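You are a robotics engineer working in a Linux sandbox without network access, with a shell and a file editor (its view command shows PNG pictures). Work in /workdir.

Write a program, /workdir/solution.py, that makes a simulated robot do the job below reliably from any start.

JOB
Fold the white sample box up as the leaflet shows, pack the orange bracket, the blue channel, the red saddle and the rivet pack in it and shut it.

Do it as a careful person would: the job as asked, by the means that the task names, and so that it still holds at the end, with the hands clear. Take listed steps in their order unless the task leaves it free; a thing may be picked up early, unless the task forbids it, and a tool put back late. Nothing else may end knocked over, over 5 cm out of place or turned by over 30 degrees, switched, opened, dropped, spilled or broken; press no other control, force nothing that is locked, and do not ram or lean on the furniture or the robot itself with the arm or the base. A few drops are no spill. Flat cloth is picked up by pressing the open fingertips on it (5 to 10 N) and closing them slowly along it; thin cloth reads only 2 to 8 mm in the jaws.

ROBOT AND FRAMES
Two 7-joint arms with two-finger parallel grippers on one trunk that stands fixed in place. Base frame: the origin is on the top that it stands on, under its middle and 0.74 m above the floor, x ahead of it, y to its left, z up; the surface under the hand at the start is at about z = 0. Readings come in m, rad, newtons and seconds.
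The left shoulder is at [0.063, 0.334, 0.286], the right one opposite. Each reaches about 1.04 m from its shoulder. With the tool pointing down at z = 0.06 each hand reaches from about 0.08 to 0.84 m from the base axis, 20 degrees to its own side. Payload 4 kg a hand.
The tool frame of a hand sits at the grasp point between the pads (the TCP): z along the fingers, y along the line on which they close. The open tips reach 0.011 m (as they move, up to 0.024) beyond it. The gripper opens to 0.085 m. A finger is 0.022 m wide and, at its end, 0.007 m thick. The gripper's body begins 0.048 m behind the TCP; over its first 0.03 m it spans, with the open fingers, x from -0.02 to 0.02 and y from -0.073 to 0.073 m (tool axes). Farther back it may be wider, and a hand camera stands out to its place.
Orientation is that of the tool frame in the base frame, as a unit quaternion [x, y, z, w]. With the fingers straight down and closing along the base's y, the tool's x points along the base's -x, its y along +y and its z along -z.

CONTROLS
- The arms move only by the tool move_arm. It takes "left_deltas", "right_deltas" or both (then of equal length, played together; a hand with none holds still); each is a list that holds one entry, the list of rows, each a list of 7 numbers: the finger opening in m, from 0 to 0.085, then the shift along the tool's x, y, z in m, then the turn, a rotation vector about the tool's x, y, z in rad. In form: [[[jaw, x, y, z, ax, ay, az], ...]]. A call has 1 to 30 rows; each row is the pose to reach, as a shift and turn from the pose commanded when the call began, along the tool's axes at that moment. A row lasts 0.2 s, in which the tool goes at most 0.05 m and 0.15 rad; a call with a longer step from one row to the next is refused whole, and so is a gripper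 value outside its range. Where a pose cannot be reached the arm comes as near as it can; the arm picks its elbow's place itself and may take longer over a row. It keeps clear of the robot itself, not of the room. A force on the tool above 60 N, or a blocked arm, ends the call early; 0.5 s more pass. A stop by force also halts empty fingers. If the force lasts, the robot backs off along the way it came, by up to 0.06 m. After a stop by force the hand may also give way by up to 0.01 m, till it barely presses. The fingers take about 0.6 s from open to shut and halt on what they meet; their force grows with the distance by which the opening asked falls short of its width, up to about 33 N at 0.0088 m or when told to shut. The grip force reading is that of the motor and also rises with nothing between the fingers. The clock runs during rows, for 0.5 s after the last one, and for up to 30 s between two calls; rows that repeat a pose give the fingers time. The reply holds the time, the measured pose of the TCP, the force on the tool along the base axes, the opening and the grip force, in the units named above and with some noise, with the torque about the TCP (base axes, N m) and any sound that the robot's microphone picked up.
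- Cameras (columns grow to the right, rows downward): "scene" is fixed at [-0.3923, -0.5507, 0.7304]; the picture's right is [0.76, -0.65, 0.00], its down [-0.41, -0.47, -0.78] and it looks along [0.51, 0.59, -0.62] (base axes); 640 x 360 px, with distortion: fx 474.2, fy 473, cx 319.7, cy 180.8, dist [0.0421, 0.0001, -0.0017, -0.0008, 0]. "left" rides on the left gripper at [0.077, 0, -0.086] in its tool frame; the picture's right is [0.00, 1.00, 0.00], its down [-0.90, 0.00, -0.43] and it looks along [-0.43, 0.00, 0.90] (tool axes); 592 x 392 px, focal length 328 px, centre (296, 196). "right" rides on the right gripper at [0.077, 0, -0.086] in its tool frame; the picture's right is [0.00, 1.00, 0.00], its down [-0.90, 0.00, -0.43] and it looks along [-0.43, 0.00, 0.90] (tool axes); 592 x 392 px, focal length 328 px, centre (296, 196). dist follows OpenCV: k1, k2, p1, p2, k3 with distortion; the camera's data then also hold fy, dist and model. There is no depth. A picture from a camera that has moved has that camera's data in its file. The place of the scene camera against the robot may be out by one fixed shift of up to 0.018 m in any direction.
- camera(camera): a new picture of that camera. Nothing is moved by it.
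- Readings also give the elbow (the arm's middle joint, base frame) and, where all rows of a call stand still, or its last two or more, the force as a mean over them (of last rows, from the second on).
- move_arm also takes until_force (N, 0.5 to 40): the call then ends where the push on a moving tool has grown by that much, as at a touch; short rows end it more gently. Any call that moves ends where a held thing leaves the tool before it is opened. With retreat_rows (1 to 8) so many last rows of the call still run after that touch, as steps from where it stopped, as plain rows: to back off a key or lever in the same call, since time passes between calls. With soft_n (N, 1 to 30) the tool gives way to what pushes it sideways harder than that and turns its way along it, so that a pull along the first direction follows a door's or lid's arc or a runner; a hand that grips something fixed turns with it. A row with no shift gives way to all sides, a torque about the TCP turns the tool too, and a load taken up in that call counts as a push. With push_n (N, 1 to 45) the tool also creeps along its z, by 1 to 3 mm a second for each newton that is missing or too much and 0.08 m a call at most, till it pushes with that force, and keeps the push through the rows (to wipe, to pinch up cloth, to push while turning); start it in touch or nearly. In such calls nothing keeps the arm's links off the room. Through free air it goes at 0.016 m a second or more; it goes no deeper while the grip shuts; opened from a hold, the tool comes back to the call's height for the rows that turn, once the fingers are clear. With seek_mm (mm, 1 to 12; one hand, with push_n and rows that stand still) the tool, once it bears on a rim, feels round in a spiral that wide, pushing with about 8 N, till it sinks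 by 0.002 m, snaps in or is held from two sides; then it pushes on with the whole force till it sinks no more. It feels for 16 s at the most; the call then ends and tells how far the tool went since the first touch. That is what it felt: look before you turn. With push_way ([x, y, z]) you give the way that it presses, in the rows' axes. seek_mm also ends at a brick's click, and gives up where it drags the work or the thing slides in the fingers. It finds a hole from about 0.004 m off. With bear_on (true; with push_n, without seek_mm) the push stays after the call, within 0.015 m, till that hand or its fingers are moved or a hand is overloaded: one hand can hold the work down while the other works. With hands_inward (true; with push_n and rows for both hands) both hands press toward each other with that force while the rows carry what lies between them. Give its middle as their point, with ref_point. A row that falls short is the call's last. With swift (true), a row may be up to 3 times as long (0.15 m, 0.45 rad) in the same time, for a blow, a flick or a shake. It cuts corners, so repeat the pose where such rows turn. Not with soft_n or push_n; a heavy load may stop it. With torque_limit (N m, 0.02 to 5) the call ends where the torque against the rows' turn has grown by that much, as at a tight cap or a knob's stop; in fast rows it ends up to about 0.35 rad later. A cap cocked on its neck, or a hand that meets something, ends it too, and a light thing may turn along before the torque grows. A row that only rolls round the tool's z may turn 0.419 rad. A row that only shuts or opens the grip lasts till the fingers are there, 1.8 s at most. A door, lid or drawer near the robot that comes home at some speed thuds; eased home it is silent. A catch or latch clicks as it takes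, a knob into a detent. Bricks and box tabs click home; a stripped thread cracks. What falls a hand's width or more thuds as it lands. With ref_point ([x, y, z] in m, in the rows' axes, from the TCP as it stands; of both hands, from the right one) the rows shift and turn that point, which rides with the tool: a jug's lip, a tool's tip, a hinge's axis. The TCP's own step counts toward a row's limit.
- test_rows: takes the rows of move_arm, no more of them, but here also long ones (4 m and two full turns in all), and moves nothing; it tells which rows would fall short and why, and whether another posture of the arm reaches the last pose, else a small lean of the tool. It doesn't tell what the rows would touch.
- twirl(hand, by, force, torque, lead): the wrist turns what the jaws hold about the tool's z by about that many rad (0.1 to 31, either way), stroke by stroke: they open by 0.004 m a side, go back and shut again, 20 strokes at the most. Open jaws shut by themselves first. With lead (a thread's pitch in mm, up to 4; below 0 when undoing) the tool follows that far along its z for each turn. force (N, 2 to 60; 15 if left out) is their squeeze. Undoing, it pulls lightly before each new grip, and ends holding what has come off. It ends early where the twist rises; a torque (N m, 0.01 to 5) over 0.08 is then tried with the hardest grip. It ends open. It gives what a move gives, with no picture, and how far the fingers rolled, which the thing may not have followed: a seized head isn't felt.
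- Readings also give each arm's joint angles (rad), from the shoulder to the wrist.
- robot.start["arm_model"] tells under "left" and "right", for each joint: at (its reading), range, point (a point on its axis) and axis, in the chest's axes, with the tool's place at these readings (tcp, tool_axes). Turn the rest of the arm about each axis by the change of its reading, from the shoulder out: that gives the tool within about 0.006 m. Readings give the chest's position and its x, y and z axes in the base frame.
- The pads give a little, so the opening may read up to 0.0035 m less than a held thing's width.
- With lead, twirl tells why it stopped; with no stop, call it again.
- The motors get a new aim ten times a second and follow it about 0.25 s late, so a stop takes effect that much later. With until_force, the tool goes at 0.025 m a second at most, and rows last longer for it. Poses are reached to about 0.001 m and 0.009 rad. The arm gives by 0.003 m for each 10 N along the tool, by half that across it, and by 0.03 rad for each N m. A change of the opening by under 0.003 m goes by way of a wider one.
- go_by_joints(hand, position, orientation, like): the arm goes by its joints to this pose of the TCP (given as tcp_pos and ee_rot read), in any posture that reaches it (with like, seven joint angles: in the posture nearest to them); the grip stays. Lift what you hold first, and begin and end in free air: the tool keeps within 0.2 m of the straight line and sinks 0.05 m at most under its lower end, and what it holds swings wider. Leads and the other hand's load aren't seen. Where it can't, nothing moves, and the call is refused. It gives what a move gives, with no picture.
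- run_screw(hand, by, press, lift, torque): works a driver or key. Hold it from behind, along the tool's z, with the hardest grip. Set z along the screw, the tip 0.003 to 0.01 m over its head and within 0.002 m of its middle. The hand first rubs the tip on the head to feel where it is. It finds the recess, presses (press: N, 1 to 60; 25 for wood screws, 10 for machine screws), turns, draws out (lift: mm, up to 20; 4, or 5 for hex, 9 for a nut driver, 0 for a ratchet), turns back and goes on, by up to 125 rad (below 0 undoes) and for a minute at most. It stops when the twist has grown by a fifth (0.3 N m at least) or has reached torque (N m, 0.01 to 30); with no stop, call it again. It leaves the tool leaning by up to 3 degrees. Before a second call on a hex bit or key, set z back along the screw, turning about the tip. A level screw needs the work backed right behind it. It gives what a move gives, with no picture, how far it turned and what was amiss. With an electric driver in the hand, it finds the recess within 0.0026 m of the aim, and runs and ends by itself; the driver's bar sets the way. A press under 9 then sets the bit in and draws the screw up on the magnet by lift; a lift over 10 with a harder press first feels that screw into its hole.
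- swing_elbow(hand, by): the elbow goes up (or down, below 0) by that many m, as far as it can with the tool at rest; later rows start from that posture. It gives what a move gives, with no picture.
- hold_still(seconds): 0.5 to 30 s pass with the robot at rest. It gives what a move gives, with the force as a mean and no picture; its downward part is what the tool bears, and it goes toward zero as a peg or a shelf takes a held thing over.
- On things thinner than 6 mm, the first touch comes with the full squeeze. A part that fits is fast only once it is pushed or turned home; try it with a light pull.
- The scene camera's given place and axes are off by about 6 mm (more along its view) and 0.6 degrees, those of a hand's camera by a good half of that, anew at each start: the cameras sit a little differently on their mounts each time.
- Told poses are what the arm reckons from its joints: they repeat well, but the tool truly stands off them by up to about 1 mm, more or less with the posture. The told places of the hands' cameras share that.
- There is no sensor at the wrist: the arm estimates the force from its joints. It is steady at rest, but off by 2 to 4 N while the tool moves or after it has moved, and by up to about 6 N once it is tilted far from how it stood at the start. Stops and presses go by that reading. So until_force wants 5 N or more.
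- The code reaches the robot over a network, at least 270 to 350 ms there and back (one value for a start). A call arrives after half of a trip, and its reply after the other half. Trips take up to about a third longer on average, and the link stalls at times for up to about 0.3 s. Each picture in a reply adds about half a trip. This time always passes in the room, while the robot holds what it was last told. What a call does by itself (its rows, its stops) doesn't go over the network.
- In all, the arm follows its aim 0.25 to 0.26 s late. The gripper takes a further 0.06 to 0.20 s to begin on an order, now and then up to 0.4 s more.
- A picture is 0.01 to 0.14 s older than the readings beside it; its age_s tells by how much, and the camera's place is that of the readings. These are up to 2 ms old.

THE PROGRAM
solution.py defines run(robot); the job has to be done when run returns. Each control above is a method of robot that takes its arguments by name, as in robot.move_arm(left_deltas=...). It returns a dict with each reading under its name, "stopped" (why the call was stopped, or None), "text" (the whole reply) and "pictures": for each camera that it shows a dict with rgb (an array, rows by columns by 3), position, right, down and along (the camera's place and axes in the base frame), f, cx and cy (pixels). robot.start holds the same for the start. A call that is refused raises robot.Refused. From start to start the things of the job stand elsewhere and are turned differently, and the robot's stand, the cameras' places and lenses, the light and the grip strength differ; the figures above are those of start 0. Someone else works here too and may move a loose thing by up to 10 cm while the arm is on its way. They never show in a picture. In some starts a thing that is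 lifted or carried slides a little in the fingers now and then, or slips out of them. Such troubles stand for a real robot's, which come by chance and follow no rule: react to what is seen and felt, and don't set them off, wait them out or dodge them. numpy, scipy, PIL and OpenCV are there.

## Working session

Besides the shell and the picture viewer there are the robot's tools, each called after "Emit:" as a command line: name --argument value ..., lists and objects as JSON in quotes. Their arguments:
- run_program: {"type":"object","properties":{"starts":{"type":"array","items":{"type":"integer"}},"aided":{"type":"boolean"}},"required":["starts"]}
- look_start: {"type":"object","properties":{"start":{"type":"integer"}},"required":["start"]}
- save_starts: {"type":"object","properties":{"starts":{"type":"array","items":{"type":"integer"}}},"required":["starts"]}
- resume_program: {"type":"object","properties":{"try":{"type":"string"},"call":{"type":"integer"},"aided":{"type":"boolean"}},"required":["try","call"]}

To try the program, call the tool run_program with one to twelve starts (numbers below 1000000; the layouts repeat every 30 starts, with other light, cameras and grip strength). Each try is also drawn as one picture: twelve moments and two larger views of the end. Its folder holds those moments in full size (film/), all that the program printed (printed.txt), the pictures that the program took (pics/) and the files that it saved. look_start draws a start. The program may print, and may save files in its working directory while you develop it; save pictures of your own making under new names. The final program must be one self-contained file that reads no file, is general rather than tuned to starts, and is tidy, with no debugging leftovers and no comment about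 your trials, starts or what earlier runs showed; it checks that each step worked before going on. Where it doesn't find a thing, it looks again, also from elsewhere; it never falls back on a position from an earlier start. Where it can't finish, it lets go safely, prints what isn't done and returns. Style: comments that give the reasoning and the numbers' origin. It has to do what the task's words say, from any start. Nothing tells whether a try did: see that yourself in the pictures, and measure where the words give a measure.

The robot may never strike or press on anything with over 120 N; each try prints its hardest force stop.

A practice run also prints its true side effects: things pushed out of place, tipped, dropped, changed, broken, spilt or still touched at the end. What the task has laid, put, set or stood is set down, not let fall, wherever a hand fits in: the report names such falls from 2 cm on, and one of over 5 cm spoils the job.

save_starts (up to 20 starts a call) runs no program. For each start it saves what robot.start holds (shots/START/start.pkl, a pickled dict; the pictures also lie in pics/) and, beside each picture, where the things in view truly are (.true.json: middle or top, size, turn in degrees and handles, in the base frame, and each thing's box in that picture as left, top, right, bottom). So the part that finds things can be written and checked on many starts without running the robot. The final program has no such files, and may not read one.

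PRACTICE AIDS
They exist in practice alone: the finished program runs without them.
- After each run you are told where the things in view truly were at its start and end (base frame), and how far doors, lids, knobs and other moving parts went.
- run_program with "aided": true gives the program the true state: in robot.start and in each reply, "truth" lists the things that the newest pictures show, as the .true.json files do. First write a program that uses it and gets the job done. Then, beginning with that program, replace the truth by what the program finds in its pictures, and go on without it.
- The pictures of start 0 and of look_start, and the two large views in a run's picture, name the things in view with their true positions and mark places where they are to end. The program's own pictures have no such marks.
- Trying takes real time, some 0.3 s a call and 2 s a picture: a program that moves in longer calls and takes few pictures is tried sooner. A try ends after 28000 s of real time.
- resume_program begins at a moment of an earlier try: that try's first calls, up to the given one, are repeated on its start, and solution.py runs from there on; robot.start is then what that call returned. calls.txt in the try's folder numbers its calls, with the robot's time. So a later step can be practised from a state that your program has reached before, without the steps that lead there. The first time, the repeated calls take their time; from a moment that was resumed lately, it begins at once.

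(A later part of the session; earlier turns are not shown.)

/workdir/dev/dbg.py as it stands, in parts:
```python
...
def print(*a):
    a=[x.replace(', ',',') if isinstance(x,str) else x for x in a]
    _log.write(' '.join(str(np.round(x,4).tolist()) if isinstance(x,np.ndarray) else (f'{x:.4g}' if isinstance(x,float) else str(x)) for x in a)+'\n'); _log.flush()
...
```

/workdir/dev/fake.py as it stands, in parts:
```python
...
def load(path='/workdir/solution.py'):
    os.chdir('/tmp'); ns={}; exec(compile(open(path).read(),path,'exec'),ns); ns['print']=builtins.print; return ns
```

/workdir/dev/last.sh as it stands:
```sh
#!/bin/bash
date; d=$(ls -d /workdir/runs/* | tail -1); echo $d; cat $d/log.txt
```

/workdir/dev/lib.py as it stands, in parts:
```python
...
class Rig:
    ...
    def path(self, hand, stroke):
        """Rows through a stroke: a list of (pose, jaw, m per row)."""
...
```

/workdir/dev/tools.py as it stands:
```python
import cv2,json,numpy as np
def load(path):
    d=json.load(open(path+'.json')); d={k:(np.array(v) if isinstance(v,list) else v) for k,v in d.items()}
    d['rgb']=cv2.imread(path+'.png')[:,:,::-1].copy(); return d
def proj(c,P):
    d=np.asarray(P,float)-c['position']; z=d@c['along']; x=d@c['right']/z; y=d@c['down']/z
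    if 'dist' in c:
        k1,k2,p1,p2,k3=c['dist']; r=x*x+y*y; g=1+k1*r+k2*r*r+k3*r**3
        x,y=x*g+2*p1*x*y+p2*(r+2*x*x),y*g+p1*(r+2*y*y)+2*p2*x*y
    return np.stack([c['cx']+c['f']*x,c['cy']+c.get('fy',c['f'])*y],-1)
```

Emit:
run_program --starts '[0,2,4,6,9,12,13,15,18,21,25,28]' --aided true

```text
start 0: the program ran to its end; ended at 28 s after 9 calls; force stops 0; side effects: none; picture: runs/057_start0/film.png
truly, at the start (base frame, m): white sample box middle [0.117, -0.159, 0.002], turned -102.0 degrees; orange bracket middle [0.004, 0.17, 0.014], turned 27.0 degrees; white sample box inside top [0.118, -0.159, 0.003], turned -102.0 degrees; blue channel middle [0.179, 0.088, 0.012], turned -112.0 degrees; red saddle middle [0.191, -0.323, 0.012], turned 115.0 degrees; rivet pack middle [0.395, 0.046, 0.012], turned -180.0 degrees; leaflet middle [0.485, -0.218, 0.133], turned -98.0 degrees; white sample box lid flap middle [0.334, -0.204, 0.002], turned to 0.0 degrees (shut 90.0, open 0.0); white sample box left lid wing middle [0.29, -0.086, 0.002], turned to 0.0 degrees (shut 90.0, open 0.0); white sample box right lid wing middle [0.247, -0.294, 0.002], turned to 0.0 degrees (shut 90.0, open 0.0); white sample box lid middle [0.266, -0.19, 0.002], turned to -0.0 degrees (shut 90.0, open 0.0); white sample box left back ear middle [0.217, -0.061, 0.002], turned to 0.0 degrees (shut 90.0, open 0.0); white sample box back wall middle [0.194, -0.175, 0.002], turned to -0.0 degrees (shut 90.0, open 0.0); white sample box left side middle [0.14, -0.045, 0.002], turned to 0.0 degrees (shut 90.0, open 0.0); duct tape middle [0.54, 0.37, 0.024], turned -90.0 degrees; white sample box right side middle [0.093, -0.273, 0.002], turned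 to 0.0 degrees (shut 90.0, open 0.0)
truly, at the end (base frame, m): white sample box middle [0.117, -0.159, 0.002], turned -102.0 degrees; orange bracket middle [0.004, 0.17, 0.014], turned 27.0 degrees; white sample box inside top [0.118, -0.159, 0.003], turned -102.0 degrees; blue channel middle [0.179, 0.088, 0.012], turned -112.0 degrees; red saddle middle [0.191, -0.323, 0.012], turned 115.0 degrees; rivet pack middle [0.395, 0.046, 0.012], turned -180.0 degrees; leaflet middle [0.485, -0.218, 0.133], turned -98.0 degrees; white sample box lid middle [0.266, -0.19, 0.002], turned to -0.0 degrees (shut 90.0, open 0.0); white sample box left lid wing middle [0.29, -0.086, 0.002], turned to 0.0 degrees (shut 90.0, open 0.0); white sample box back wall middle [0.194, -0.175, 0.002], turned to -0.0 degrees (shut 90.0, open 0.0)
truly, parts that move: white sample box lid flap turns from 90 (shut) to 0 (open) degrees: 0 at the start, 0 to 0 on the way, 0 at the end; white sample box left lid wing turns from 90 (shut) to 0 (open) degrees: 0 at the start, 0 to 0 on the way, 0 at the end; white sample box right lid wing turns from 90 (shut) to 0 (open) degrees: 0 at the start, 0 to 0 on the way, 0 at the end; white sample box lid turns from 90 (shut) to 0 (open) degrees: -0 at the start, -0 to -0 on the way, -0 at the end; white sample box left back ear turns from 90 (shut) to 0 (open) degrees: 0 at the start, 0 to 0 on the way, 0 at the end; white sample box back wall turns from 90 (shut) to 0 (open) degrees: -0 at the start, -0 to -0 on the way, -0 at the end; white sample box left side turns from 90 (shut) to 0 (open) degrees: 0 at the start, 0 to 0 on the way, 0 at the end; white sample box right side turns from 90 (shut) to 0 (open) degrees: 0 at the start, 0 to 0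 on the way, 0 at the end

start 2: the program ran to its end; ended at 24 s after 9 calls; force stops 0; side effects: none; picture: runs/057_start2/film.png
truly, at the start (base frame, m): white sample box middle [0.146, 0.003, 0.002], turned -99.0 degrees; orange bracket middle [0.21, 0.19, 0.014], turned -136.0 degrees; white sample box inside top [0.147, 0.003, 0.003], turned -99.0 degrees; blue channel middle [0.113, 0.235, 0.012], turned 169.0 degrees; red saddle middle [0.057, -0.198, 0.012], turned 125.0 degrees; rivet pack middle [0.313, 0.19, 0.012], turned 73.0 degrees; leaflet middle [0.497, 0.099, 0.133], turned -93.0 degrees; duct tape middle [0.54, 0.47, 0.024], turned -90.0 degrees; white sample box lid flap middle [0.364, -0.032, 0.002], turned to 0.0 degrees (shut 90.0, open 0.0); white sample box lid middle [0.296, -0.021, 0.002], turned to -0.0 degrees (shut 90.0, open 0.0); white sample box left lid wing middle [0.315, 0.084, 0.002], turned to 0.0 degrees (shut 90.0, open 0.0); white sample box right lid wing middle [0.282, -0.126, 0.002], turned to 0.0 degrees (shut 90.0, open 0.0); white sample box back wall middle [0.224, -0.009, 0.002], turned to -0.0 degrees (shut 90.0, open 0.0); white sample box left back ear middle [0.241, 0.105, 0.002], turned to 0.0 degrees (shut 90.0, open 0.0); white sample box right back ear middle [0.204, -0.123, 0.002], turned to 0.0 degrees (shut 90.0, open 0.0); white sample box left side middle [0.164, 0.118, 0.002], turned to 0.0 degrees (shut 90.0, open 0.0)
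truly, at the end (base frame, m): white sample box middle [0.146, 0.003, 0.002], turned -99.0 degrees; orange bracket middle [0.21, 0.19, 0.014], turned -136.0 degrees; white sample box inside top [0.147, 0.003, 0.003], turned -99.0 degrees; blue channel middle [0.113, 0.235, 0.012], turned 169.0 degrees; red saddle middle [0.057, -0.198, 0.012], turned 125.0 degrees; rivet pack middle [0.313, 0.19, 0.012], turned 73.0 degrees; leaflet middle [0.497, 0.099, 0.133], turned -93.0 degrees; white sample box right lid wing middle [0.282, -0.126, 0.002], turned to 0.0 degrees (shut 90.0, open 0.0); white sample box left back ear middle [0.241, 0.105, 0.002], turned to 0.0 degrees (shut 90.0, open 0.0); white sample box right back ear middle [0.204, -0.123, 0.002], turned to 0.0 degrees (shut 90.0, open 0.0); white sample box left lid wing middle [0.315, 0.084, 0.002], turned to 0.0 degrees (shut 90.0, open 0.0)
truly, parts that move: white sample box lid flap turns from 90 (shut) to 0 (open) degrees: 0 at the start, 0 to 0 on the way, 0 at the end; white sample box lid turns from 90 (shut) to 0 (open) degrees: -0 at the start, -0 to -0 on the way, -0 at the end; white sample box left lid wing turns from 90 (shut) to 0 (open) degrees: 0 at the start, 0 to 0 on the way, 0 at the end; white sample box right lid wing turns from 90 (shut) to 0 (open) degrees: 0 at the start, 0 to 0 on the way, 0 at the end; white sample box back wall turns from 90 (shut) to 0 (open) degrees: -0 at the start, -0 to -0 on the way, -0 at the end; white sample box left back ear turns from 90 (shut) to 0 (open) degrees: 0 at the start, 0 to 0 on the way, 0 at the end; white sample box right back ear turns from 90 (shut) to 0 (open) degrees: 0 at the start, 0 to 0 on the way, 0 at the end; white sample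 box left side turns from 90 (shut) to 0 (open) degrees: 0 at the start, 0 to 0 on the way, 0 at the end

start 4: the program ran to its end; ended at 28 s after 9 calls; force stops 0; side effects: none; picture: runs/057_start4/film.png
truly, at the start (base frame, m): white sample box middle [0.145, 0.088, 0.002], turned 93.0 degrees; orange bracket middle [0.217, -0.155, 0.014], turned 88.0 degrees; white sample box inside top [0.143, 0.088, 0.003], turned 93.0 degrees; blue channel middle [0.217, -0.222, 0.012], turned 156.0 degrees; red saddle middle [0.286, 0.363, 0.012], turned -124.0 degrees; rivet pack middle [0.01, -0.175, 0.012], turned 161.0 degrees; white sample box inner wall middle [0.269, 0.095, 0.002], turned to 0.0 degrees (shut 90.0, open 0.0); white sample box wall top middle [0.247, 0.093, 0.002], turned to -0.0 degrees (shut 90.0, open 0.0); white sample box front wall middle [0.224, 0.092, 0.002], turned to -0.0 degrees (shut 90.0, open 0.0); white sample box left front ear middle [0.231, -0.023, 0.002], turned to 0.0 degrees (shut 90.0, open 0.0); white sample box right side middle [0.139, 0.204, 0.002], turned to 0.0 degrees (shut 90.0, open 0.0); white sample box left side middle [0.151, -0.028, 0.002], turned to 0.0 degrees (shut 90.0, open 0.0)
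truly, at the end (base frame, m): white sample box middle [0.145, 0.088, 0.002], turned 93.0 degrees; orange bracket middle [0.217, -0.155, 0.014], turned 88.0 degrees; white sample box inside top [0.143, 0.088, 0.003], turned 93.0 degrees; blue channel middle [0.217, -0.222, 0.012], turned 156.0 degrees; red saddle middle [0.286, 0.363, 0.012], turned -124.0 degrees; rivet pack middle [0.01, -0.175, 0.012], turned 161.0 degrees; white sample box inner wall middle [0.269, 0.095, 0.002], turned to 0.0 degrees (shut 90.0, open 0.0); white sample box wall top middle [0.247, 0.093, 0.002], turned to -0.0 degrees (shut 90.0, open 0.0); white sample box front wall middle [0.224, 0.092, 0.002], turned to -0.0 degrees (shut 90.0, open 0.0); white sample box right front ear middle [0.218, 0.208, 0.002], turned to 0.0 degrees (shut 90.0, open 0.0)
truly, parts that move: white sample box inner wall turns from 90 (shut) to 0 (open) degrees: 0 at the start, 0 to 0 on the way, 0 at the end; white sample box wall top turns from 90 (shut) to 0 (open) degrees: -0 at the start, -0 to -0 on the way, -0 at the end; white sample box front wall turns from 90 (shut) to 0 (open) degrees: -0 at the start, -0 to -0 on the way, -0 at the end; white sample box left front ear turns from 90 (shut) to 0 (open) degrees: 0 at the start, 0 to 0 on the way, 0 at the end; white sample box right side turns from 90 (shut) to 0 (open) degrees: 0 at the start, 0 to 0 on the way, 0 at the end; white sample box left side turns from 90 (shut) to 0 (open) degrees: 0 at the start, 0 to 0 on the way, 0 at the end; white sample box right front ear turns from 90 (shut) to 0 (open) degrees: 0 at the start, 0 to 0 on the way, 0 at the end

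start 6: the program ran to its end; ended at 25 s after 9 calls; force stops 0; side effects: none; picture: runs/057_start6/film.png
truly, at the start (base frame, m): white sample box middle [0.122, -0.163, 0.002], turned -105.0 degrees; orange bracket middle [0.21, 0.118, 0.014], turned -96.0 degrees; white sample box inside top [0.124, -0.163, 0.003], turned -105.0 degrees; blue channel middle [0.415, 0.136, 0.012], turned -120.0 degrees; red saddle middle [0.178, -0.413, 0.012], turned -113.0 degrees; rivet pack middle [0.294, 0.077, 0.012], turned 83.0 degrees; leaflet middle [0.484, -0.18, 0.133], turned -97.0 degrees; white sample box left lid wing middle [0.299, -0.1, 0.002], turned to 0.0 degrees (shut 90.0, open 0.0); white sample box left back ear middle [0.227, -0.071, 0.002], turned to 0.0 degrees (shut 90.0, open 0.0); white sample box right lid wing middle [0.244, -0.305, 0.002], turned to 0.0 degrees (shut 90.0, open 0.0); white sample box lid flap middle [0.336, -0.22, 0.002], turned to 0.0 degrees (shut 90.0, open 0.0); white sample box lid middle [0.269, -0.202, 0.002], turned to -0.0 degrees (shut 90.0, open 0.0); duct tape middle [0.54, 0.37, 0.024], turned -90.0 degrees; white sample box left side middle [0.152, -0.05, 0.002], turned to 0.0 degrees (shut 90.0, open 0.0); white sample box right back ear middle [0.167, -0.295, 0.002], turned to 0.0 degrees (shut 90.0, open 0.0); white sample box back wall middle [0.198, -0.183, 0.002], turned to -0.0 degrees (shut 90.0, open 0.0)
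truly, at the end (base frame, m): white sample box middle [0.122, -0.163, 0.002], turned -105.0 degrees; orange bracket middle [0.21, 0.118, 0.014], turned -96.0 degrees; white sample box inside top [0.124, -0.163, 0.003], turned -105.0 degrees; blue channel middle [0.415, 0.136, 0.012], turned -120.0 degrees; red saddle middle [0.178, -0.413, 0.012], turned -113.0 degrees; rivet pack middle [0.294, 0.077, 0.012], turned 83.0 degrees; leaflet middle [0.484, -0.18, 0.133], turned -97.0 degrees; white sample box lid middle [0.269, -0.202, 0.002], turned to -0.0 degrees (shut 90.0, open 0.0); white sample box left lid wing middle [0.299, -0.1, 0.002], turned to 0.0 degrees (shut 90.0, open 0.0); white sample box back wall middle [0.198, -0.183, 0.002], turned to -0.0 degrees (shut 90.0, open 0.0)
truly, parts that move: white sample box left lid wing turns from 90 (shut) to 0 (open) degrees: 0 at the start, 0 to 0 on the way, 0 at the end; white sample box left back ear turns from 90 (shut) to 0 (open) degrees: 0 at the start, 0 to 0 on the way, 0 at the end; white sample box right lid wing turns from 90 (shut) to 0 (open) degrees: 0 at the start, 0 to 0 on the way, 0 at the end; white sample box lid flap turns from 90 (shut) to 0 (open) degrees: 0 at the start, 0 to 0 on the way, 0 at the end; white sample box lid turns from 90 (shut) to 0 (open) degrees: -0 at the start, -0 to -0 on the way, -0 at the end; white sample box left side turns from 90 (shut) to 0 (open) degrees: 0 at the start, 0 to 0 on the way, 0 at the end; white sample box right back ear turns from 90 (shut) to 0 (open) degrees: 0 at the start, 0 to 0 on the way, 0 at the end; white sample box back wall turns from 90 (shut) to 0 (open) degrees: -0 at the start, -0 to -0 on the way, -0 at the end

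start 9: the program ran to its end; ended at 28 s after 9 calls; force stops 0; side effects: none; picture: runs/057_start9/film.png
truly, at the start (base frame, m): white sample box middle [0.224, 0.097, 0.002], turned 71.0 degrees; orange bracket middle [0.124, -0.21, 0.014], turned -9.0 degrees; white sample box inside top [0.223, 0.097, 0.003], turned 71.0 degrees; blue channel middle [0.163, -0.113, 0.012], turned 131.0 degrees; red saddle middle [0.218, 0.394, 0.012], turned 142.0 degrees; rivet pack middle [0.043, -0.095, 0.012], turned -100.0 degrees; white sample box right front ear middle [0.338, 0.181, 0.002], turned to 0.0 degrees (shut 90.0, open 0.0); white sample box inner wall middle [0.342, 0.057, 0.002], turned to -0.0 degrees (shut 90.0, open 0.0); white sample box left front ear middle [0.263, -0.039, 0.002], turned to 0.0 degrees (shut 90.0, open 0.0); white sample box wall top middle [0.321, 0.064, 0.002], turned to -0.0 degrees (shut 90.0, open 0.0); white sample box right side middle [0.262, 0.207, 0.002], turned to 0.0 degrees (shut 90.0, open 0.0); white sample box front wall middle [0.299, 0.071, 0.002], turned to -0.0 degrees (shut 90.0, open 0.0); white sample box left side middle [0.187, -0.013, 0.002], turned to 0.0 degrees (shut 90.0, open 0.0); white sample box right back ear middle [0.188, 0.232, 0.002], turned to 0.0 degrees (shut 90.0, open 0.0); white sample box left back ear middle [0.113, 0.013, 0.002], turned to 0.0 degrees (shut 90.0, open 0.0); white sample box back wall middle [0.15, 0.122, 0.002], turned to -0.0 degrees (shut 90.0, open 0.0)
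truly, at the end (base frame, m): white sample box middle [0.224, 0.097, 0.002], turned 71.0 degrees; orange bracket middle [0.124, -0.21, 0.014], turned -9.0 degrees; white sample box inside top [0.223, 0.097, 0.003], turned 71.0 degrees; blue channel middle [0.163, -0.113, 0.012], turned 131.0 degrees; red saddle middle [0.218, 0.394, 0.012], turned 142.0 degrees; rivet pack middle [0.043, -0.095, 0.012], turned -100.0 degrees; white sample box right side middle [0.262, 0.207, 0.002], turned to 0.0 degrees (shut 90.0, open 0.0); white sample box right front ear middle [0.338, 0.181, 0.002], turned to 0.0 degrees (shut 90.0, open 0.0)
truly, parts that move: white sample box right front ear turns from 90 (shut) to 0 (open) degrees: 0 at the start, 0 to 0 on the way, 0 at the end; white sample box inner wall turns from 90 (shut) to 0 (open) degrees: -0 at the start, -0 to -0 on the way, -0 at the end; white sample box left front ear turns from 90 (shut) to 0 (open) degrees: 0 at the start, 0 to 0 on the way, 0 at the end; white sample box wall top turns from 90 (shut) to 0 (open) degrees: -0 at the start, -0 to -0 on the way, -0 at the end; white sample box right side turns from 90 (shut) to 0 (open) degrees: 0 at the start, 0 to 0 on the way, 0 at the end; white sample box front wall turns from 90 (shut) to 0 (open) degrees: -0 at the start, -0 to -0 on the way, -0 at the end; white sample box left side turns from 90 (shut) to 0 (open) degrees: 0 at the start, 0 to 0 on the way, 0 at the end; white sample box right back ear turns from 90 (shut) to 0 (open) degrees: 0 at the start, 0 to 0 on the way, 0 at the end

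start 12: the program ran to its end; ended at 29 s after 9 calls; force stops 0; side effects: none; picture: runs/057_start12/film.png
truly, at the start (base frame, m): white sample box middle [0.161, 0.087, 0.002], turned 112.0 degrees; orange bracket middle [0.193, -0.174, 0.014], turned -133.0 degrees; white sample box inside top [0.159, 0.087, 0.003], turned 112.0 degrees; blue channel middle [0.102, -0.129, 0.012], turned -164.0 degrees; red saddle middle [0.208, 0.344, 0.012], turned -96.0 degrees; rivet pack middle [0.028, -0.234, 0.012], turned -53.0 degrees; white sample box inner wall middle [0.276, 0.134, 0.002], turned to 0.0 degrees (shut 90.0, open 0.0); white sample box left front ear middle [0.278, 0.01, 0.002], turned to 0.0 degrees (shut 90.0, open 0.0); white sample box wall top middle [0.255, 0.125, 0.002], turned to -0.0 degrees (shut 90.0, open 0.0); white sample box right front ear middle [0.191, 0.225, 0.002], turned to 0.0 degrees (shut 90.0, open 0.0); white sample box front wall middle [0.234, 0.117, 0.002], turned to -0.0 degrees (shut 90.0, open 0.0); white sample box left side middle [0.204, -0.02, 0.002], turned to 0.0 degrees (shut 90.0, open 0.0)
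truly, at the end (base frame, m): white sample box middle [0.161, 0.087, 0.002], turned 112.0 degrees; orange bracket middle [0.193, -0.174, 0.014], turned -133.0 degrees; white sample box inside top [0.159, 0.087, 0.003], turned 112.0 degrees; blue channel middle [0.102, -0.129, 0.012], turned -164.0 degrees; red saddle middle [0.208, 0.344, 0.012], turned -96.0 degrees; rivet pack middle [0.028, -0.234, 0.012], turned -53.0 degrees; white sample box inner wall middle [0.276, 0.134, 0.002], turned to 0.0 degrees (shut 90.0, open 0.0); white sample box wall top middle [0.255, 0.125, 0.002], turned to -0.0 degrees (shut 90.0, open 0.0); white sample box front wall middle [0.234, 0.117, 0.002], turned to -0.0 degrees (shut 90.0, open 0.0)
truly, parts that move: white sample box inner wall turns from 90 (shut) to 0 (open) degrees: 0 at the start, 0 to 0 on the way, 0 at the end; white sample box left front ear turns from 90 (shut) to 0 (open) degrees: 0 at the start, 0 to 0 on the way, 0 at the end; white sample box wall top turns from 90 (shut) to 0 (open) degrees: -0 at the start, -0 to -0 on the way, -0 at the end; white sample box right front ear turns from 90 (shut) to 0 (open) degrees: 0 at the start, 0 to 0 on the way, 0 at the end; white sample box front wall turns from 90 (shut) to 0 (open) degrees: -0 at the start, -0 to -0 on the way, -0 at the end; white sample box left side turns from 90 (shut) to 0 (open) degrees: 0 at the start, 0 to 0 on the way, 0 at the end

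start 13: the program ran to its end; ended at 2 s after 2 calls; force stops 0; side effects: none; picture: runs/057_start13/film.png
truly, at the start (base frame, m): white sample box middle [0.126, 0.162, 0.002], turned -100.0 degrees; orange bracket middle [0.198, 0.414, 0.014], turned 155.0 degrees; white sample box inside top [0.128, 0.162, 0.003], turned -100.0 degrees; blue channel middle [0.366, 0.438, 0.012], turned 152.0 degrees; red saddle middle [0.11, -0.024, 0.012], turned -12.0 degrees; rivet pack middle [0.183, 0.541, 0.012], turned -50.0 degrees; leaflet middle [0.496, 0.138, 0.133], turned -85.0 degrees; duct tape middle [0.54, 0.67, 0.024], turned -90.0 degrees; white sample box lid flap middle [0.344, 0.123, 0.002], turned to 0.0 degrees (shut 90.0, open 0.0); white sample box right lid wing middle [0.26, 0.031, 0.002], turned to 0.0 degrees (shut 90.0, open 0.0); white sample box lid middle [0.276, 0.136, 0.002], turned to -0.0 degrees (shut 90.0, open 0.0); white sample box right back ear middle [0.183, 0.035, 0.002], turned to 0.0 degrees (shut 90.0, open 0.0); white sample box back wall middle [0.204, 0.149, 0.002], turned to -0.0 degrees (shut 90.0, open 0.0); white sample box left lid wing middle [0.297, 0.24, 0.002], turned to 0.0 degrees (shut 90.0, open 0.0); white sample box left back ear middle [0.223, 0.263, 0.002], turned to 0.0 degrees (shut 90.0, open 0.0); white sample box right side middle [0.106, 0.048, 0.002], turned to 0.0 degrees (shut 90.0, open 0.0)
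truly, at the end (base frame, m): white sample box middle [0.126, 0.162, 0.002], turned -100.0 degrees; orange bracket middle [0.198, 0.414, 0.014], turned 155.0 degrees; white sample box inside top [0.128, 0.162, 0.003], turned -100.0 degrees; blue channel middle [0.366, 0.438, 0.012], turned 152.0 degrees; red saddle middle [0.11, -0.024, 0.012], turned -12.0 degrees; rivet pack middle [0.183, 0.541, 0.012], turned -50.0 degrees; leaflet middle [0.496, 0.138, 0.133], turned -85.0 degrees; white sample box lid flap middle [0.344, 0.123, 0.002], turned to 0.0 degrees (shut 90.0, open 0.0); duct tape middle [0.54, 0.67, 0.024], turned -90.0 degrees; white sample box right lid wing middle [0.26, 0.031, 0.002], turned to 0.0 degrees (shut 90.0, open 0.0); white sample box lid middle [0.276, 0.136, 0.002], turned to -0.0 degrees (shut 90.0, open 0.0)
truly, parts that move: white sample box lid flap turns from 90 (shut) to 0 (open) degrees: 0 at the start, 0 to 0 on the way, 0 at the end; white sample box right lid wing turns from 90 (shut) to 0 (open) degrees: 0 at the start, 0 to 0 on the way, 0 at the end; white sample box lid turns from 90 (shut) to 0 (open) degrees: -0 at the start, -0 to -0 on the way, -0 at the end; white sample box right back ear turns from 90 (shut) to 0 (open) degrees: 0 at the start, 0 to 0 on the way, 0 at the end; white sample box back wall turns from 90 (shut) to 0 (open) degrees: -0 at the start, -0 to -0 on the way, -0 at the end; white sample box left lid wing turns from 90 (shut) to 0 (open) degrees: 0 at the start, 0 to 0 on the way, 0 at the end; white sample box left back ear turns from 90 (shut) to 0 (open) degrees: 0 at the start, 0 to 0 on the way, 0 at the end; white sample box right side turns from 90 (shut) to 0 (open) degrees: 0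 at the start, 0 to 0 on the way, 0 at the end

start 15: the program ran to its end; ended at 26 s after 9 calls; force stops 0; side effects: none; picture: runs/057_start15/film.png
truly, at the start (base frame, m): white sample box middle [0.101, -0.171, 0.002], turned 157.0 degrees; orange bracket middle [0.415, 0.139, 0.014], turned 71.0 degrees; white sample box inside top [0.101, -0.172, 0.003], turned 157.0 degrees; red saddle middle [0.176, -0.368, 0.012], turned -13.0 degrees; rivet pack middle [0.211, 0.147, 0.012], turned 24.0 degrees; leaflet middle [0.452, -0.193, 0.133], turned -76.0 degrees; duct tape middle [0.54, 0.37, 0.024], turned -90.0 degrees; white sample box inner wall middle [0.149, -0.056, 0.002], turned to 0.0 degrees (shut 90.0, open 0.0); white sample box left front ear middle [0.239, -0.142, 0.002], turned to 0.0 degrees (shut 90.0, open 0.0); white sample box wall top middle [0.141, -0.077, 0.002], turned to -0.0 degrees (shut 90.0, open 0.0)
truly, at the end (base frame, m): white sample box middle [0.101, -0.171, 0.002], turned 157.0 degrees; orange bracket middle [0.415, 0.139, 0.014], turned 71.0 degrees; white sample box inside top [0.101, -0.172, 0.003], turned 157.0 degrees; blue channel middle [0.202, 0.243, 0.012], turned 100.0 degrees; red saddle middle [0.176, -0.368, 0.012], turned -13.0 degrees; rivet pack middle [0.211, 0.147, 0.012], turned 24.0 degrees; leaflet middle [0.452, -0.193, 0.133], turned -76.0 degrees; white sample box left front ear middle [0.239, -0.142, 0.002], turned to 0.0 degrees (shut 90.0, open 0.0)
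truly, parts that move: white sample box inner wall turns from 90 (shut) to 0 (open) degrees: 0 at the start, 0 to 0 on the way, 0 at the end; white sample box left front ear turns from 90 (shut) to 0 (open) degrees: 0 at the start, 0 to 0 on the way, 0 at the end; white sample box wall top turns from 90 (shut) to 0 (open) degrees: -0 at the start, -0 to -0 on the way, -0 at the end

start 18: the program ran to its end; ended at 27 s after 9 calls; force stops 0; side effects: none; picture: runs/057_start18/film.png
truly, at the start (base frame, m): white sample box middle [0.196, 0.081, 0.002], turned 76.0 degrees; orange bracket middle [0.01, -0.22, 0.014], turned 23.0 degrees; white sample box inside top [0.194, 0.082, 0.003], turned 76.0 degrees; blue channel middle [0.14, -0.089, 0.012], turned 153.0 degrees; red saddle middle [0.268, 0.445, 0.012], turned 6.0 degrees; rivet pack middle [0.022, -0.108, 0.012], turned -123.0 degrees; white sample box inner wall middle [0.316, 0.051, 0.002], turned to 0.0 degrees (shut 90.0, open 0.0); white sample box wall top middle [0.295, 0.056, 0.002], turned to -0.0 degrees (shut 90.0, open 0.0); white sample box left front ear middle [0.245, -0.051, 0.002], turned to 0.0 degrees (shut 90.0, open 0.0); white sample box front wall middle [0.273, 0.062, 0.002], turned to -0.0 degrees (shut 90.0, open 0.0); white sample box right front ear middle [0.302, 0.174, 0.002], turned to 0.0 degrees (shut 90.0, open 0.0); white sample box left side middle [0.168, -0.032, 0.002], turned to 0.0 degrees (shut 90.0, open 0.0); white sample box right side middle [0.224, 0.194, 0.002], turned to 0.0 degrees (shut 90.0, open 0.0); white sample box left back ear middle [0.092, -0.012, 0.002], turned to 0.0 degrees (shut 90.0, open 0.0)
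truly, at the end (base frame, m): white sample box middle [0.196, 0.081, 0.002], turned 76.0 degrees; orange bracket middle [0.01, -0.22, 0.014], turned 23.0 degrees; white sample box inside top [0.194, 0.082, 0.003], turned 76.0 degrees; blue channel middle [0.14, -0.089, 0.012], turned 153.0 degrees; red saddle middle [0.268, 0.445, 0.012], turned 6.0 degrees; rivet pack middle [0.022, -0.108, 0.012], turned -123.0 degrees; white sample box right front ear middle [0.302, 0.174, 0.002], turned to 0.0 degrees (shut 90.0, open 0.0); white sample box right side middle [0.224, 0.194, 0.002], turned to 0.0 degrees (shut 90.0, open 0.0)
truly, parts that move: white sample box inner wall turns from 90 (shut) to 0 (open) degrees: 0 at the start, 0 to 0 on the way, 0 at the end; white sample box wall top turns from 90 (shut) to 0 (open) degrees: -0 at the start, -0 to -0 on the way, -0 at the end; white sample box left front ear turns from 90 (shut) to 0 (open) degrees: 0 at the start, 0 to 0 on the way, 0 at the end; white sample box front wall turns from 90 (shut) to 0 (open) degrees: -0 at the start, -0 to -0 on the way, -0 at the end; white sample box right front ear turns from 90 (shut) to 0 (open) degrees: 0 at the start, 0 to 0 on the way, 0 at the end; white sample box left side turns from 90 (shut) to 0 (open) degrees: 0 at the start, 0 to 0 on the way, 0 at the end; white sample box right side turns from 90 (shut) to 0 (open) degrees: 0 at the start, 0 to 0 on the way, 0 at the end; white sample box left back ear turns from 90 (shut) to 0 (open) degrees: 0 at the start, 0 to 0 on the way, 0 at the end

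start 21: the program ran to its end; ended at 28 s after 9 calls; force stops 0; side effects: none; picture: runs/057_start21/film.png
truly, at the start (base frame, m): white sample box middle [0.16, 0.093, 0.002], turned 70.0 degrees; orange bracket middle [0.187, -0.194, 0.014], turned -172.0 degrees; white sample box inside top [0.158, 0.094, 0.003], turned 70.0 degrees; blue channel middle [0.103, -0.145, 0.012], turned 146.0 degrees; red saddle middle [0.21, 0.373, 0.012], turned 45.0 degrees; rivet pack middle [0.009, -0.14, 0.012], turned -45.0 degrees; white sample box right front ear middle [0.275, 0.175, 0.002], turned to 0.0 degrees (shut 90.0, open 0.0); white sample box inner wall middle [0.276, 0.051, 0.002], turned to 0.0 degrees (shut 90.0, open 0.0); white sample box wall top middle [0.255, 0.059, 0.002], turned to -0.0 degrees (shut 90.0, open 0.0); white sample box left front ear middle [0.195, -0.043, 0.002], turned to 0.0 degrees (shut 90.0, open 0.0); white sample box front wall middle [0.234, 0.067, 0.002], turned to -0.0 degrees (shut 90.0, open 0.0); white sample box right side middle [0.2, 0.203, 0.002], turned to 0.0 degrees (shut 90.0, open 0.0)
truly, at the end (base frame, m): white sample box middle [0.16, 0.093, 0.002], turned 70.0 degrees; orange bracket middle [0.187, -0.194, 0.014], turned -172.0 degrees; white sample box inside top [0.158, 0.094, 0.003], turned 70.0 degrees; blue channel middle [0.103, -0.145, 0.012], turned 146.0 degrees; red saddle middle [0.21, 0.373, 0.012], turned 45.0 degrees; rivet pack middle [0.009, -0.14, 0.012], turned -45.0 degrees; white sample box right front ear middle [0.275, 0.175, 0.002], turned to 0.0 degrees (shut 90.0, open 0.0)
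truly, parts that move: white sample box right front ear turns from 90 (shut) to 0 (open) degrees: 0 at the start, 0 to 0 on the way, 0 at the end; white sample box inner wall turns from 90 (shut) to 0 (open) degrees: 0 at the start, 0 to 0 on the way, 0 at the end; white sample box wall top turns from 90 (shut) to 0 (open) degrees: -0 at the start, -0 to -0 on the way, -0 at the end; white sample box left front ear turns from 90 (shut) to 0 (open) degrees: 0 at the start, 0 to 0 on the way, 0 at the end; white sample box front wall turns from 90 (shut) to 0 (open) degrees: -0 at the start, -0 to -0 on the way, -0 at the end; white sample box right side turns from 90 (shut) to 0 (open) degrees: 0 at the start, 0 to 0 on the way, 0 at the end

start 25: the program ran to its end; ended at 2 s after 2 calls; force stops 0; side effects: none; picture: runs/057_start25/film.png
truly, at the start (base frame, m): white sample box middle [0.123, 0.075, 0.002], turned -87.0 degrees; orange bracket middle [0.357, 0.292, 0.014], turned -89.0 degrees; blue channel middle [0.23, 0.394, 0.012], turned -112.0 degrees; red saddle middle [0.089, -0.187, 0.012], turned 126.0 degrees; rivet pack middle [0.222, 0.293, 0.012], turned -109.0 degrees; leaflet middle [0.513, 0.169, 0.133], turned -92.0 degrees; duct tape middle [0.54, 0.57, 0.024], turned -90.0 degrees; white sample box lid flap middle [0.344, 0.089, 0.002], turned to 0.0 degrees (shut 90.0, open 0.0); white sample box right lid wing middle [0.284, -0.021, 0.002], turned to 0.0 degrees (shut 90.0, open 0.0); white sample box lid middle [0.275, 0.085, 0.002], turned to -0.0 degrees (shut 90.0, open 0.0); white sample box back wall middle [0.202, 0.08, 0.002], turned to -0.0 degrees (shut 90.0, open 0.0); white sample box right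 back ear middle [0.208, -0.035, 0.002], turned to 0.0 degrees (shut 90.0, open 0.0); white sample box left lid wing middle [0.271, 0.191, 0.002], turned to 0.0 degrees (shut 90.0, open 0.0); white sample box left back ear middle [0.194, 0.196, 0.002], turned to 0.0 degrees (shut 90.0, open 0.0); white sample box right side middle [0.13, -0.04, 0.002], turned to 0.0 degrees (shut 90.0, open 0.0)
truly, at the end (base frame, m): white sample box middle [0.123, 0.075, 0.002], turned -87.0 degrees; orange bracket middle [0.357, 0.292, 0.014], turned -89.0 degrees; blue channel middle [0.23, 0.394, 0.012], turned -112.0 degrees; red saddle middle [0.089, -0.187, 0.012], turned 126.0 degrees; rivet pack middle [0.222, 0.293, 0.012], turned -109.0 degrees; leaflet middle [0.513, 0.169, 0.133], turned -92.0 degrees; duct tape middle [0.54, 0.57, 0.024], turned -90.0 degrees; white sample box lid flap middle [0.344, 0.089, 0.002], turned to 0.0 degrees (shut 90.0, open 0.0); white sample box right lid wing middle [0.284, -0.021, 0.002], turned to 0.0 degrees (shut 90.0, open 0.0); white sample box lid middle [0.275, 0.085, 0.002], turned to -0.0 degrees (shut 90.0, open 0.0)
truly, parts that move: white sample box lid flap turns from 90 (shut) to 0 (open) degrees: 0 at the start, 0 to 0 on the way, 0 at the end; white sample box right lid wing turns from 90 (shut) to 0 (open) degrees: 0 at the start, 0 to 0 on the way, 0 at the end; white sample box lid turns from 90 (shut) to 0 (open) degrees: -0 at the start, -0 to -0 on the way, -0 at the end; white sample box back wall turns from 90 (shut) to 0 (open) degrees: -0 at the start, -0 to -0 on the way, -0 at the end; white sample box right back ear turns from 90 (shut) to 0 (open) degrees: 0 at the start, 0 to 0 on the way, 0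 at the end; white sample box left lid wing turns from 90 (shut) to 0 (open) degrees: 0 at the start, 0 to 0 on the way, 0 at the end; white sample box left back ear turns from 90 (shut) to 0 (open) degrees: 0 at the start, 0 to 0 on the way, 0 at the end; white sample box right side turns from 90 (shut) to 0 (open) degrees: 0 at the start, 0 to 0 on the way, 0 at the end

start 28: the program ran to its end; ended at 28 s after 9 calls; force stops 0; side effects: none; picture: runs/057_start28/film.png
truly, at the start (base frame, m): white sample box middle [0.168, 0.119, 0.002], turned 101.0 degrees; orange bracket middle [0.172, -0.196, 0.014], turned 100.0 degrees; white sample box inside top [0.166, 0.118, 0.003], turned 101.0 degrees; blue channel middle [0.194, -0.077, 0.012], turned 142.0 degrees; red saddle middle [0.155, 0.316, 0.012], turned 87.0 degrees; rivet pack middle [0.065, -0.177, 0.012], turned 23.0 degrees; white sample box left front ear middle [0.269, 0.02, 0.002], turned to 0.0 degrees (shut 90.0, open 0.0); white sample box inner wall middle [0.289, 0.143, 0.002], turned to 0.0 degrees (shut 90.0, open 0.0); white sample box left side middle [0.19, 0.005, 0.002], turned to 0.0 degrees (shut 90.0, open 0.0); white sample box wall top middle [0.267, 0.138, 0.002], turned to -0.0 degrees (shut 90.0, open 0.0); white sample box right front ear middle [0.224, 0.248, 0.002], turned to 0.0 degrees (shut 90.0, open 0.0); white sample box front wall middle [0.245, 0.134, 0.002], turned to -0.0 degrees (shut 90.0, open 0.0); white sample box left back ear middle [0.114, -0.01, 0.002], turned to 0.0 degrees (shut 90.0, open 0.0)
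truly, at the end (base frame, m): white sample box middle [0.168, 0.119, 0.002], turned 101.0 degrees; orange bracket middle [0.172, -0.196, 0.014], turned 100.0 degrees; white sample box inside top [0.166, 0.118, 0.003], turned 101.0 degrees; blue channel middle [0.194, -0.077, 0.012], turned 142.0 degrees; red saddle middle [0.155, 0.316, 0.012], turned 87.0 degrees; rivet pack middle [0.065, -0.177, 0.012], turned 23.0 degrees; white sample box wall top middle [0.267, 0.138, 0.002], turned to -0.0 degrees (shut 90.0, open 0.0); white sample box inner wall middle [0.289, 0.143, 0.002], turned to 0.0 degrees (shut 90.0, open 0.0); white sample box front wall middle [0.245, 0.134, 0.002], turned to -0.0 degrees (shut 90.0, open 0.0)
truly, parts that move: white sample box left front ear turns from 90 (shut) to 0 (open) degrees: 0 at the start, 0 to 0 on the way, 0 at the end; white sample box inner wall turns from 90 (shut) to 0 (open) degrees: 0 at the start, 0 to 0 on the way, 0 at the end; white sample box left side turns from 90 (shut) to 0 (open) degrees: 0 at the start, 0 to 0 on the way, 0 at the end; white sample box wall top turns from 90 (shut) to 0 (open) degrees: -0 at the start, -0 to -0 on the way, -0 at the end; white sample box right front ear turns from 90 (shut) to 0 (open) degrees: 0 at the start, 0 to 0 on the way, 0 at the end; white sample box front wall turns from 90 (shut) to 0 (open) degrees: -0 at the start, -0 to -0 on the way, -0 at the end; white sample box left back ear turns from 90 (shut) to 0 (open) degrees: 0 at the start, 0 to 0 on the way, 0 at the end
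```

```bash
cd /workdir; ls -d runs/* | tail -12 | tr '\n' ' '; dev/last.sh | cut -c1-200; cat > dev/sheet.py <<'EOF'
import pickle,numpy as np,cv2,sys,glob
rows=[]
for r in sys.argv[1:]:
    d=sorted(glob.glob('/workdir/runs/'+r+'*'))[-1]
    p=[x for x in pickle.load(open(d+'/pics.pkl','rb')) if x[1]!='scene'][:4]
    im=np.hstack([x[2]['rgb'][:,:,::-1] for x in p]).copy(); cv2.putText(im,d.split('/')[-1],(5,35),0,1.2,(0,255,255),3); rows.append(im)
cv2.imwrite('/workdir/v/a.png',cv2.resize(np.vstack(rows),None,fx=.56,fy=.56,interpolation=cv2.INTER_AREA))
EOF
python3 dev/sheet.py 057 058 059 061 063 064
```

```text
runs/057_start0 runs/057_start12 runs/057_start13 runs/057_start15 runs/057_start18 runs/057_start2 runs/057_start21 runs/057_start25 runs/057_start28 runs/057_start4 runs/057_start6 runs/057_start9 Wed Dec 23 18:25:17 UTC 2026
/workdir/runs/057_start9
left [0.731] [[-1.12, 0.21, -2.12, 1.5, 0.18, 1.75, -0.98], [-1.24, 0.23, -2.31, 1.55, 0.59, 1.49, -1.04]]
right [0.7305] [[-1.12, 0.21, -2.12, 1.5, 0.18, 1.75, -0.98], [-1.24, 0.23, -2.31, 1.55, 0.59, 1.49, -1.03]]
#6 far | 224,97,2 71 0 
#9 near | 224,97,2 71 0 Traceback (most recent call last):
  File "/workdir/dev/sheet.py", line 4, in <module>
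    d=sorted(glob.glob('/workdir/runs/'+r+'*'))[-1]
      ~~~~~~~~~~~~~~~~~~~~~~~~~~~~~~~~~~~~~~~~~^^^^
IndexError: list index out of range
```

View /workdir/v/a.png

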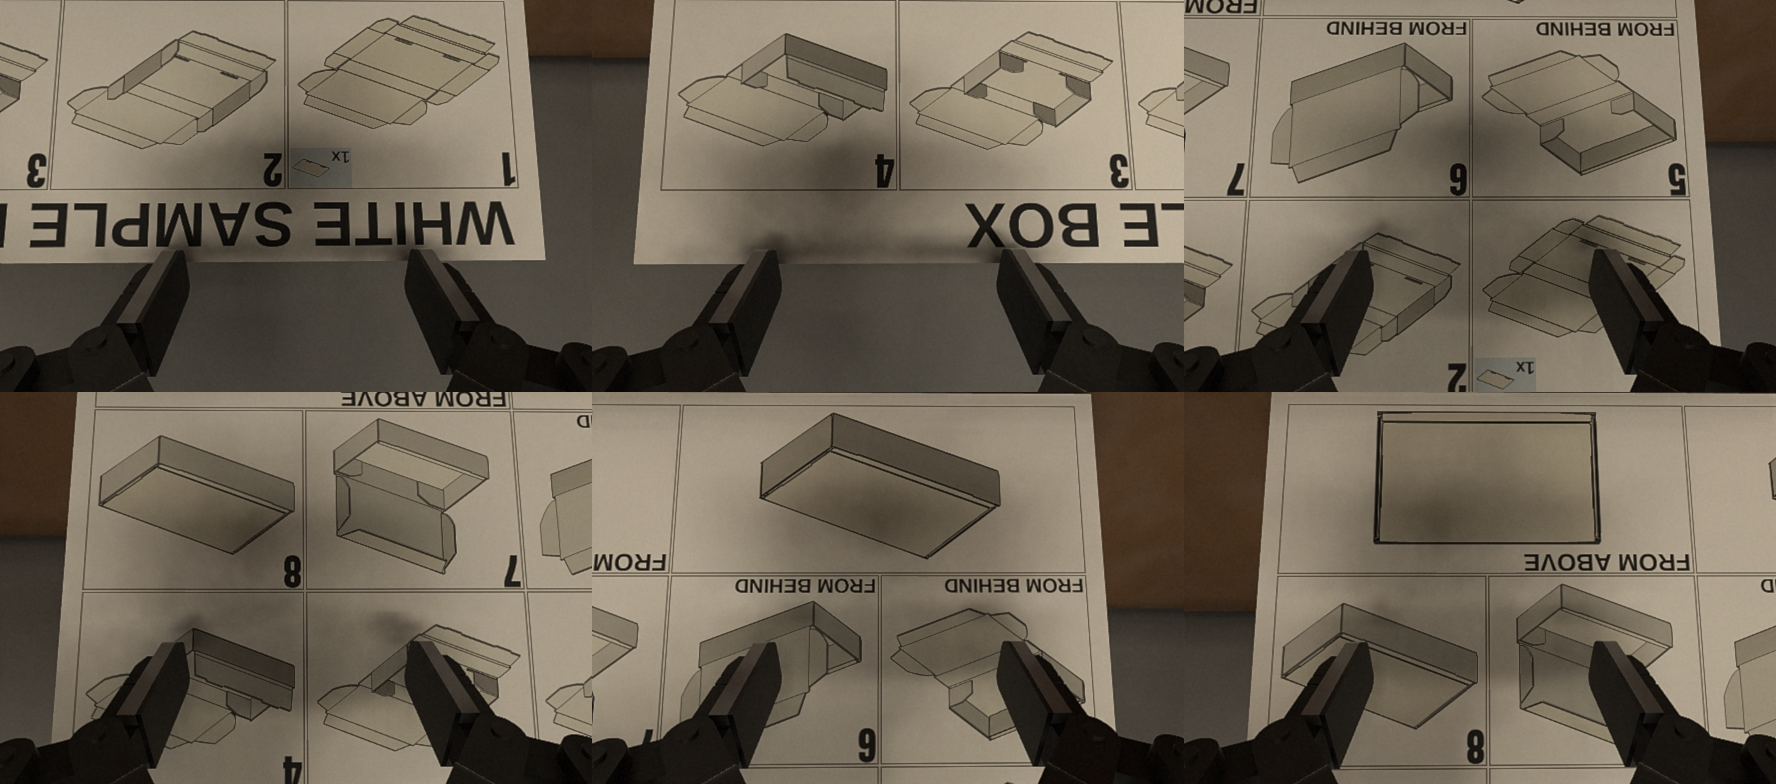

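```bash
cd /workdir; tail -2 runs/057_start13/log.txt | cut -c1-400; tail -2 runs/057_start25/log.txt | cut -c1-400; sed -i "s|d=sorted(glob.glob('/workdir/runs/'+r+'\*'))\[-1\]|d='/workdir/runs/'+r|" dev/sheet.py; python3 dev/sheet.py 057_start{0,2,4,9,15,18}
```

```text
<run_path>.Trouble: the left arm finds no way: it found no way there; nothing moved

<run_path>.Trouble: the left arm finds no way: it found no way there; nothing moved
```

View /workdir/v/a.png

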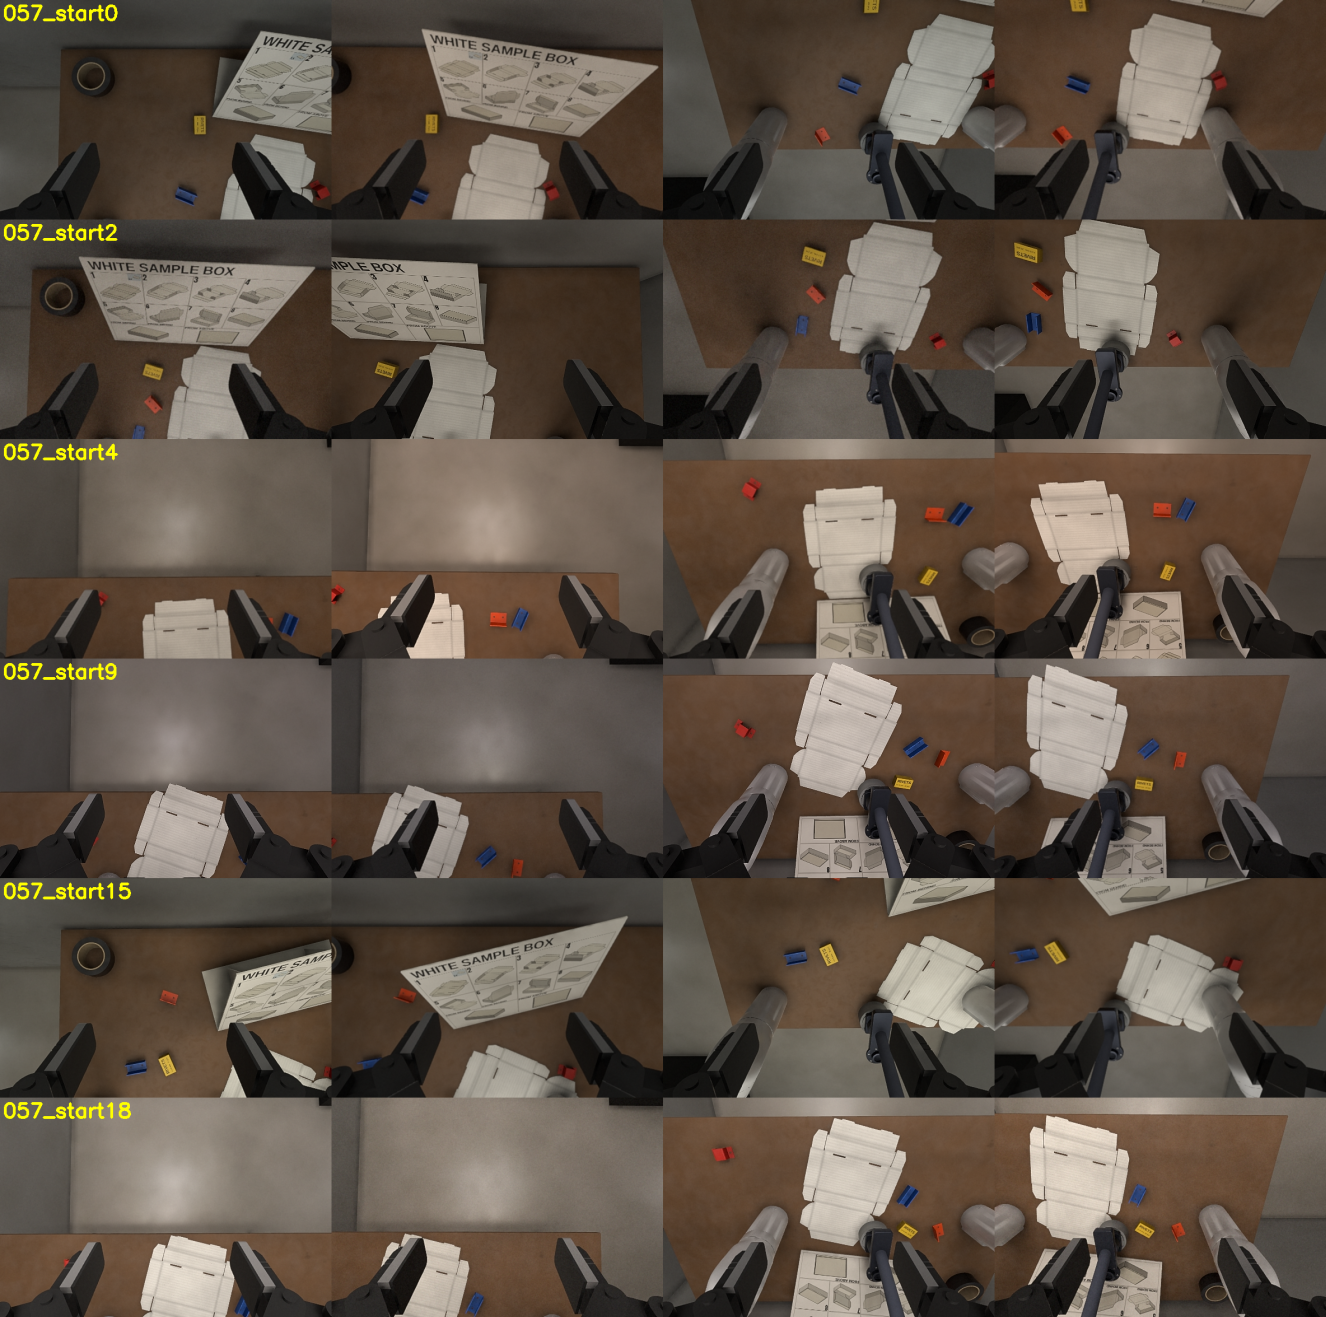

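```bash
cd /workdir; python3 - <<'EOF'
import pickle,numpy as np,cv2,sys
sys.path.insert(0,'dev')
from tools import proj
from lay import truth
Q=[]
for n in range(30):
    s=pickle.load(open(f'shots/{n}/start.pkl','rb'))
    Q+=[s['left_joint angles'],s['right_joint angles']]
    if n in(13,25,19): print(n,s['left_joint angles'])
Q=np.array(Q); print(Q.min(0),Q.max(0))
import json
BP=json.load(open('dev/boxposes.json'))
R={}
for n in (0,2,4,6,9,12,15,18,21,28):
    p=pickle.load(open(f'runs/057_start{n}/pics.pkl','rb'))
    for x in p[3:]:
        c={k:(np.array(v) if isinstance(v,list) else v) for k,v in x[2].items()}; im=c['rgb'].astype(np.float32)
        b=BP[str(n)]; u=proj(c,[b[0],b[1],0]).astype(int); w=np.median(im[u[1]-9:u[1]+9,u[0]-9:u[0]+9].reshape(-1,3),0)
        hsv=cv2.cvtColor((im/w).astype(np.float32),cv2.COLOR_RGB2HSV); hsv[...,0]=(hsv[...,0]+60)%360-60
        R.setdefault('white',[]).append([w[0]/w[1],w[1],w[2]/w[1]])
        m=(hsv[...,1]>.3)&(hsv[...,1]<.6)&(abs(hsv[...,0]-22)<15)&(hsv[...,2]>.2)
        R.setdefault('table',[]).extend(np.percentile(hsv[m],[3,50,97],axis=0))
        for t in x[3]:
            if t['name'] in('orange bracket','blue channel','red saddle','rivet pack'):
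                u=proj(c,t['centre']).astype(int); q=hsv[max(u[1]-7,0):u[1]+8,u[0]-7:u[0]+8].reshape(-1,3)
                if len(q): R.setdefault(t['name'],[]).append(np.median(q,0))
for k,v in R.items(): print(k,*[np.percentile(np.array(v)[:,i],[0,10,50,90,100]).round(2) for i in range(3)])
EOF
```

```text
13 [-0.243, 0.356, 0.464, 1.616, -0.162, 1.21, -2.398]
19 [-0.283, 0.48, 0.436, 1.457, -0.204, 1.25, -2.402]
25 [-0.335, 0.452, 0.585, 1.285, -0.246, 1.475, -2.243]
[-0.883 -0.705 -1.611  0.641 -0.478  1.162 -2.766] [2.136 0.768 1.319 1.789 0.75  1.733 2.66 ]
white [1.   1.01 1.04 1.07 1.11] [156.   165.1  185.   213.15 255.  ] [0.9  0.9  0.93 0.97 1.  ]
table [18.87 22.2  25.7  28.98 31.33] [0.31 0.33 0.4  0.47 0.51] [0.27 0.31 0.44 0.54 0.73]
orange bracket [ 8.63  8.77 12.39 17.87 26.04] [0.34 0.59 0.8  0.83 0.87] [0.43 0.51 0.84 0.94 1.  ]
blue channel [ 23.12 199.95 221.6  223.97 224.47] [0.33 0.49 0.66 0.74 0.77] [0.47 0.49 0.54 0.62 0.68]
red saddle [ 0.89  2.15  2.57 26.25 33.15] [0.05 0.07 0.73 0.77 0.79] [0.42 0.46 0.68 0.88 1.  ]
rivet pack [43.85 45.05 45.63 46.64 58.59] [0.64 0.7  0.74 0.76 0.84] [0.48 0.74 0.9  1.   1.01]
```

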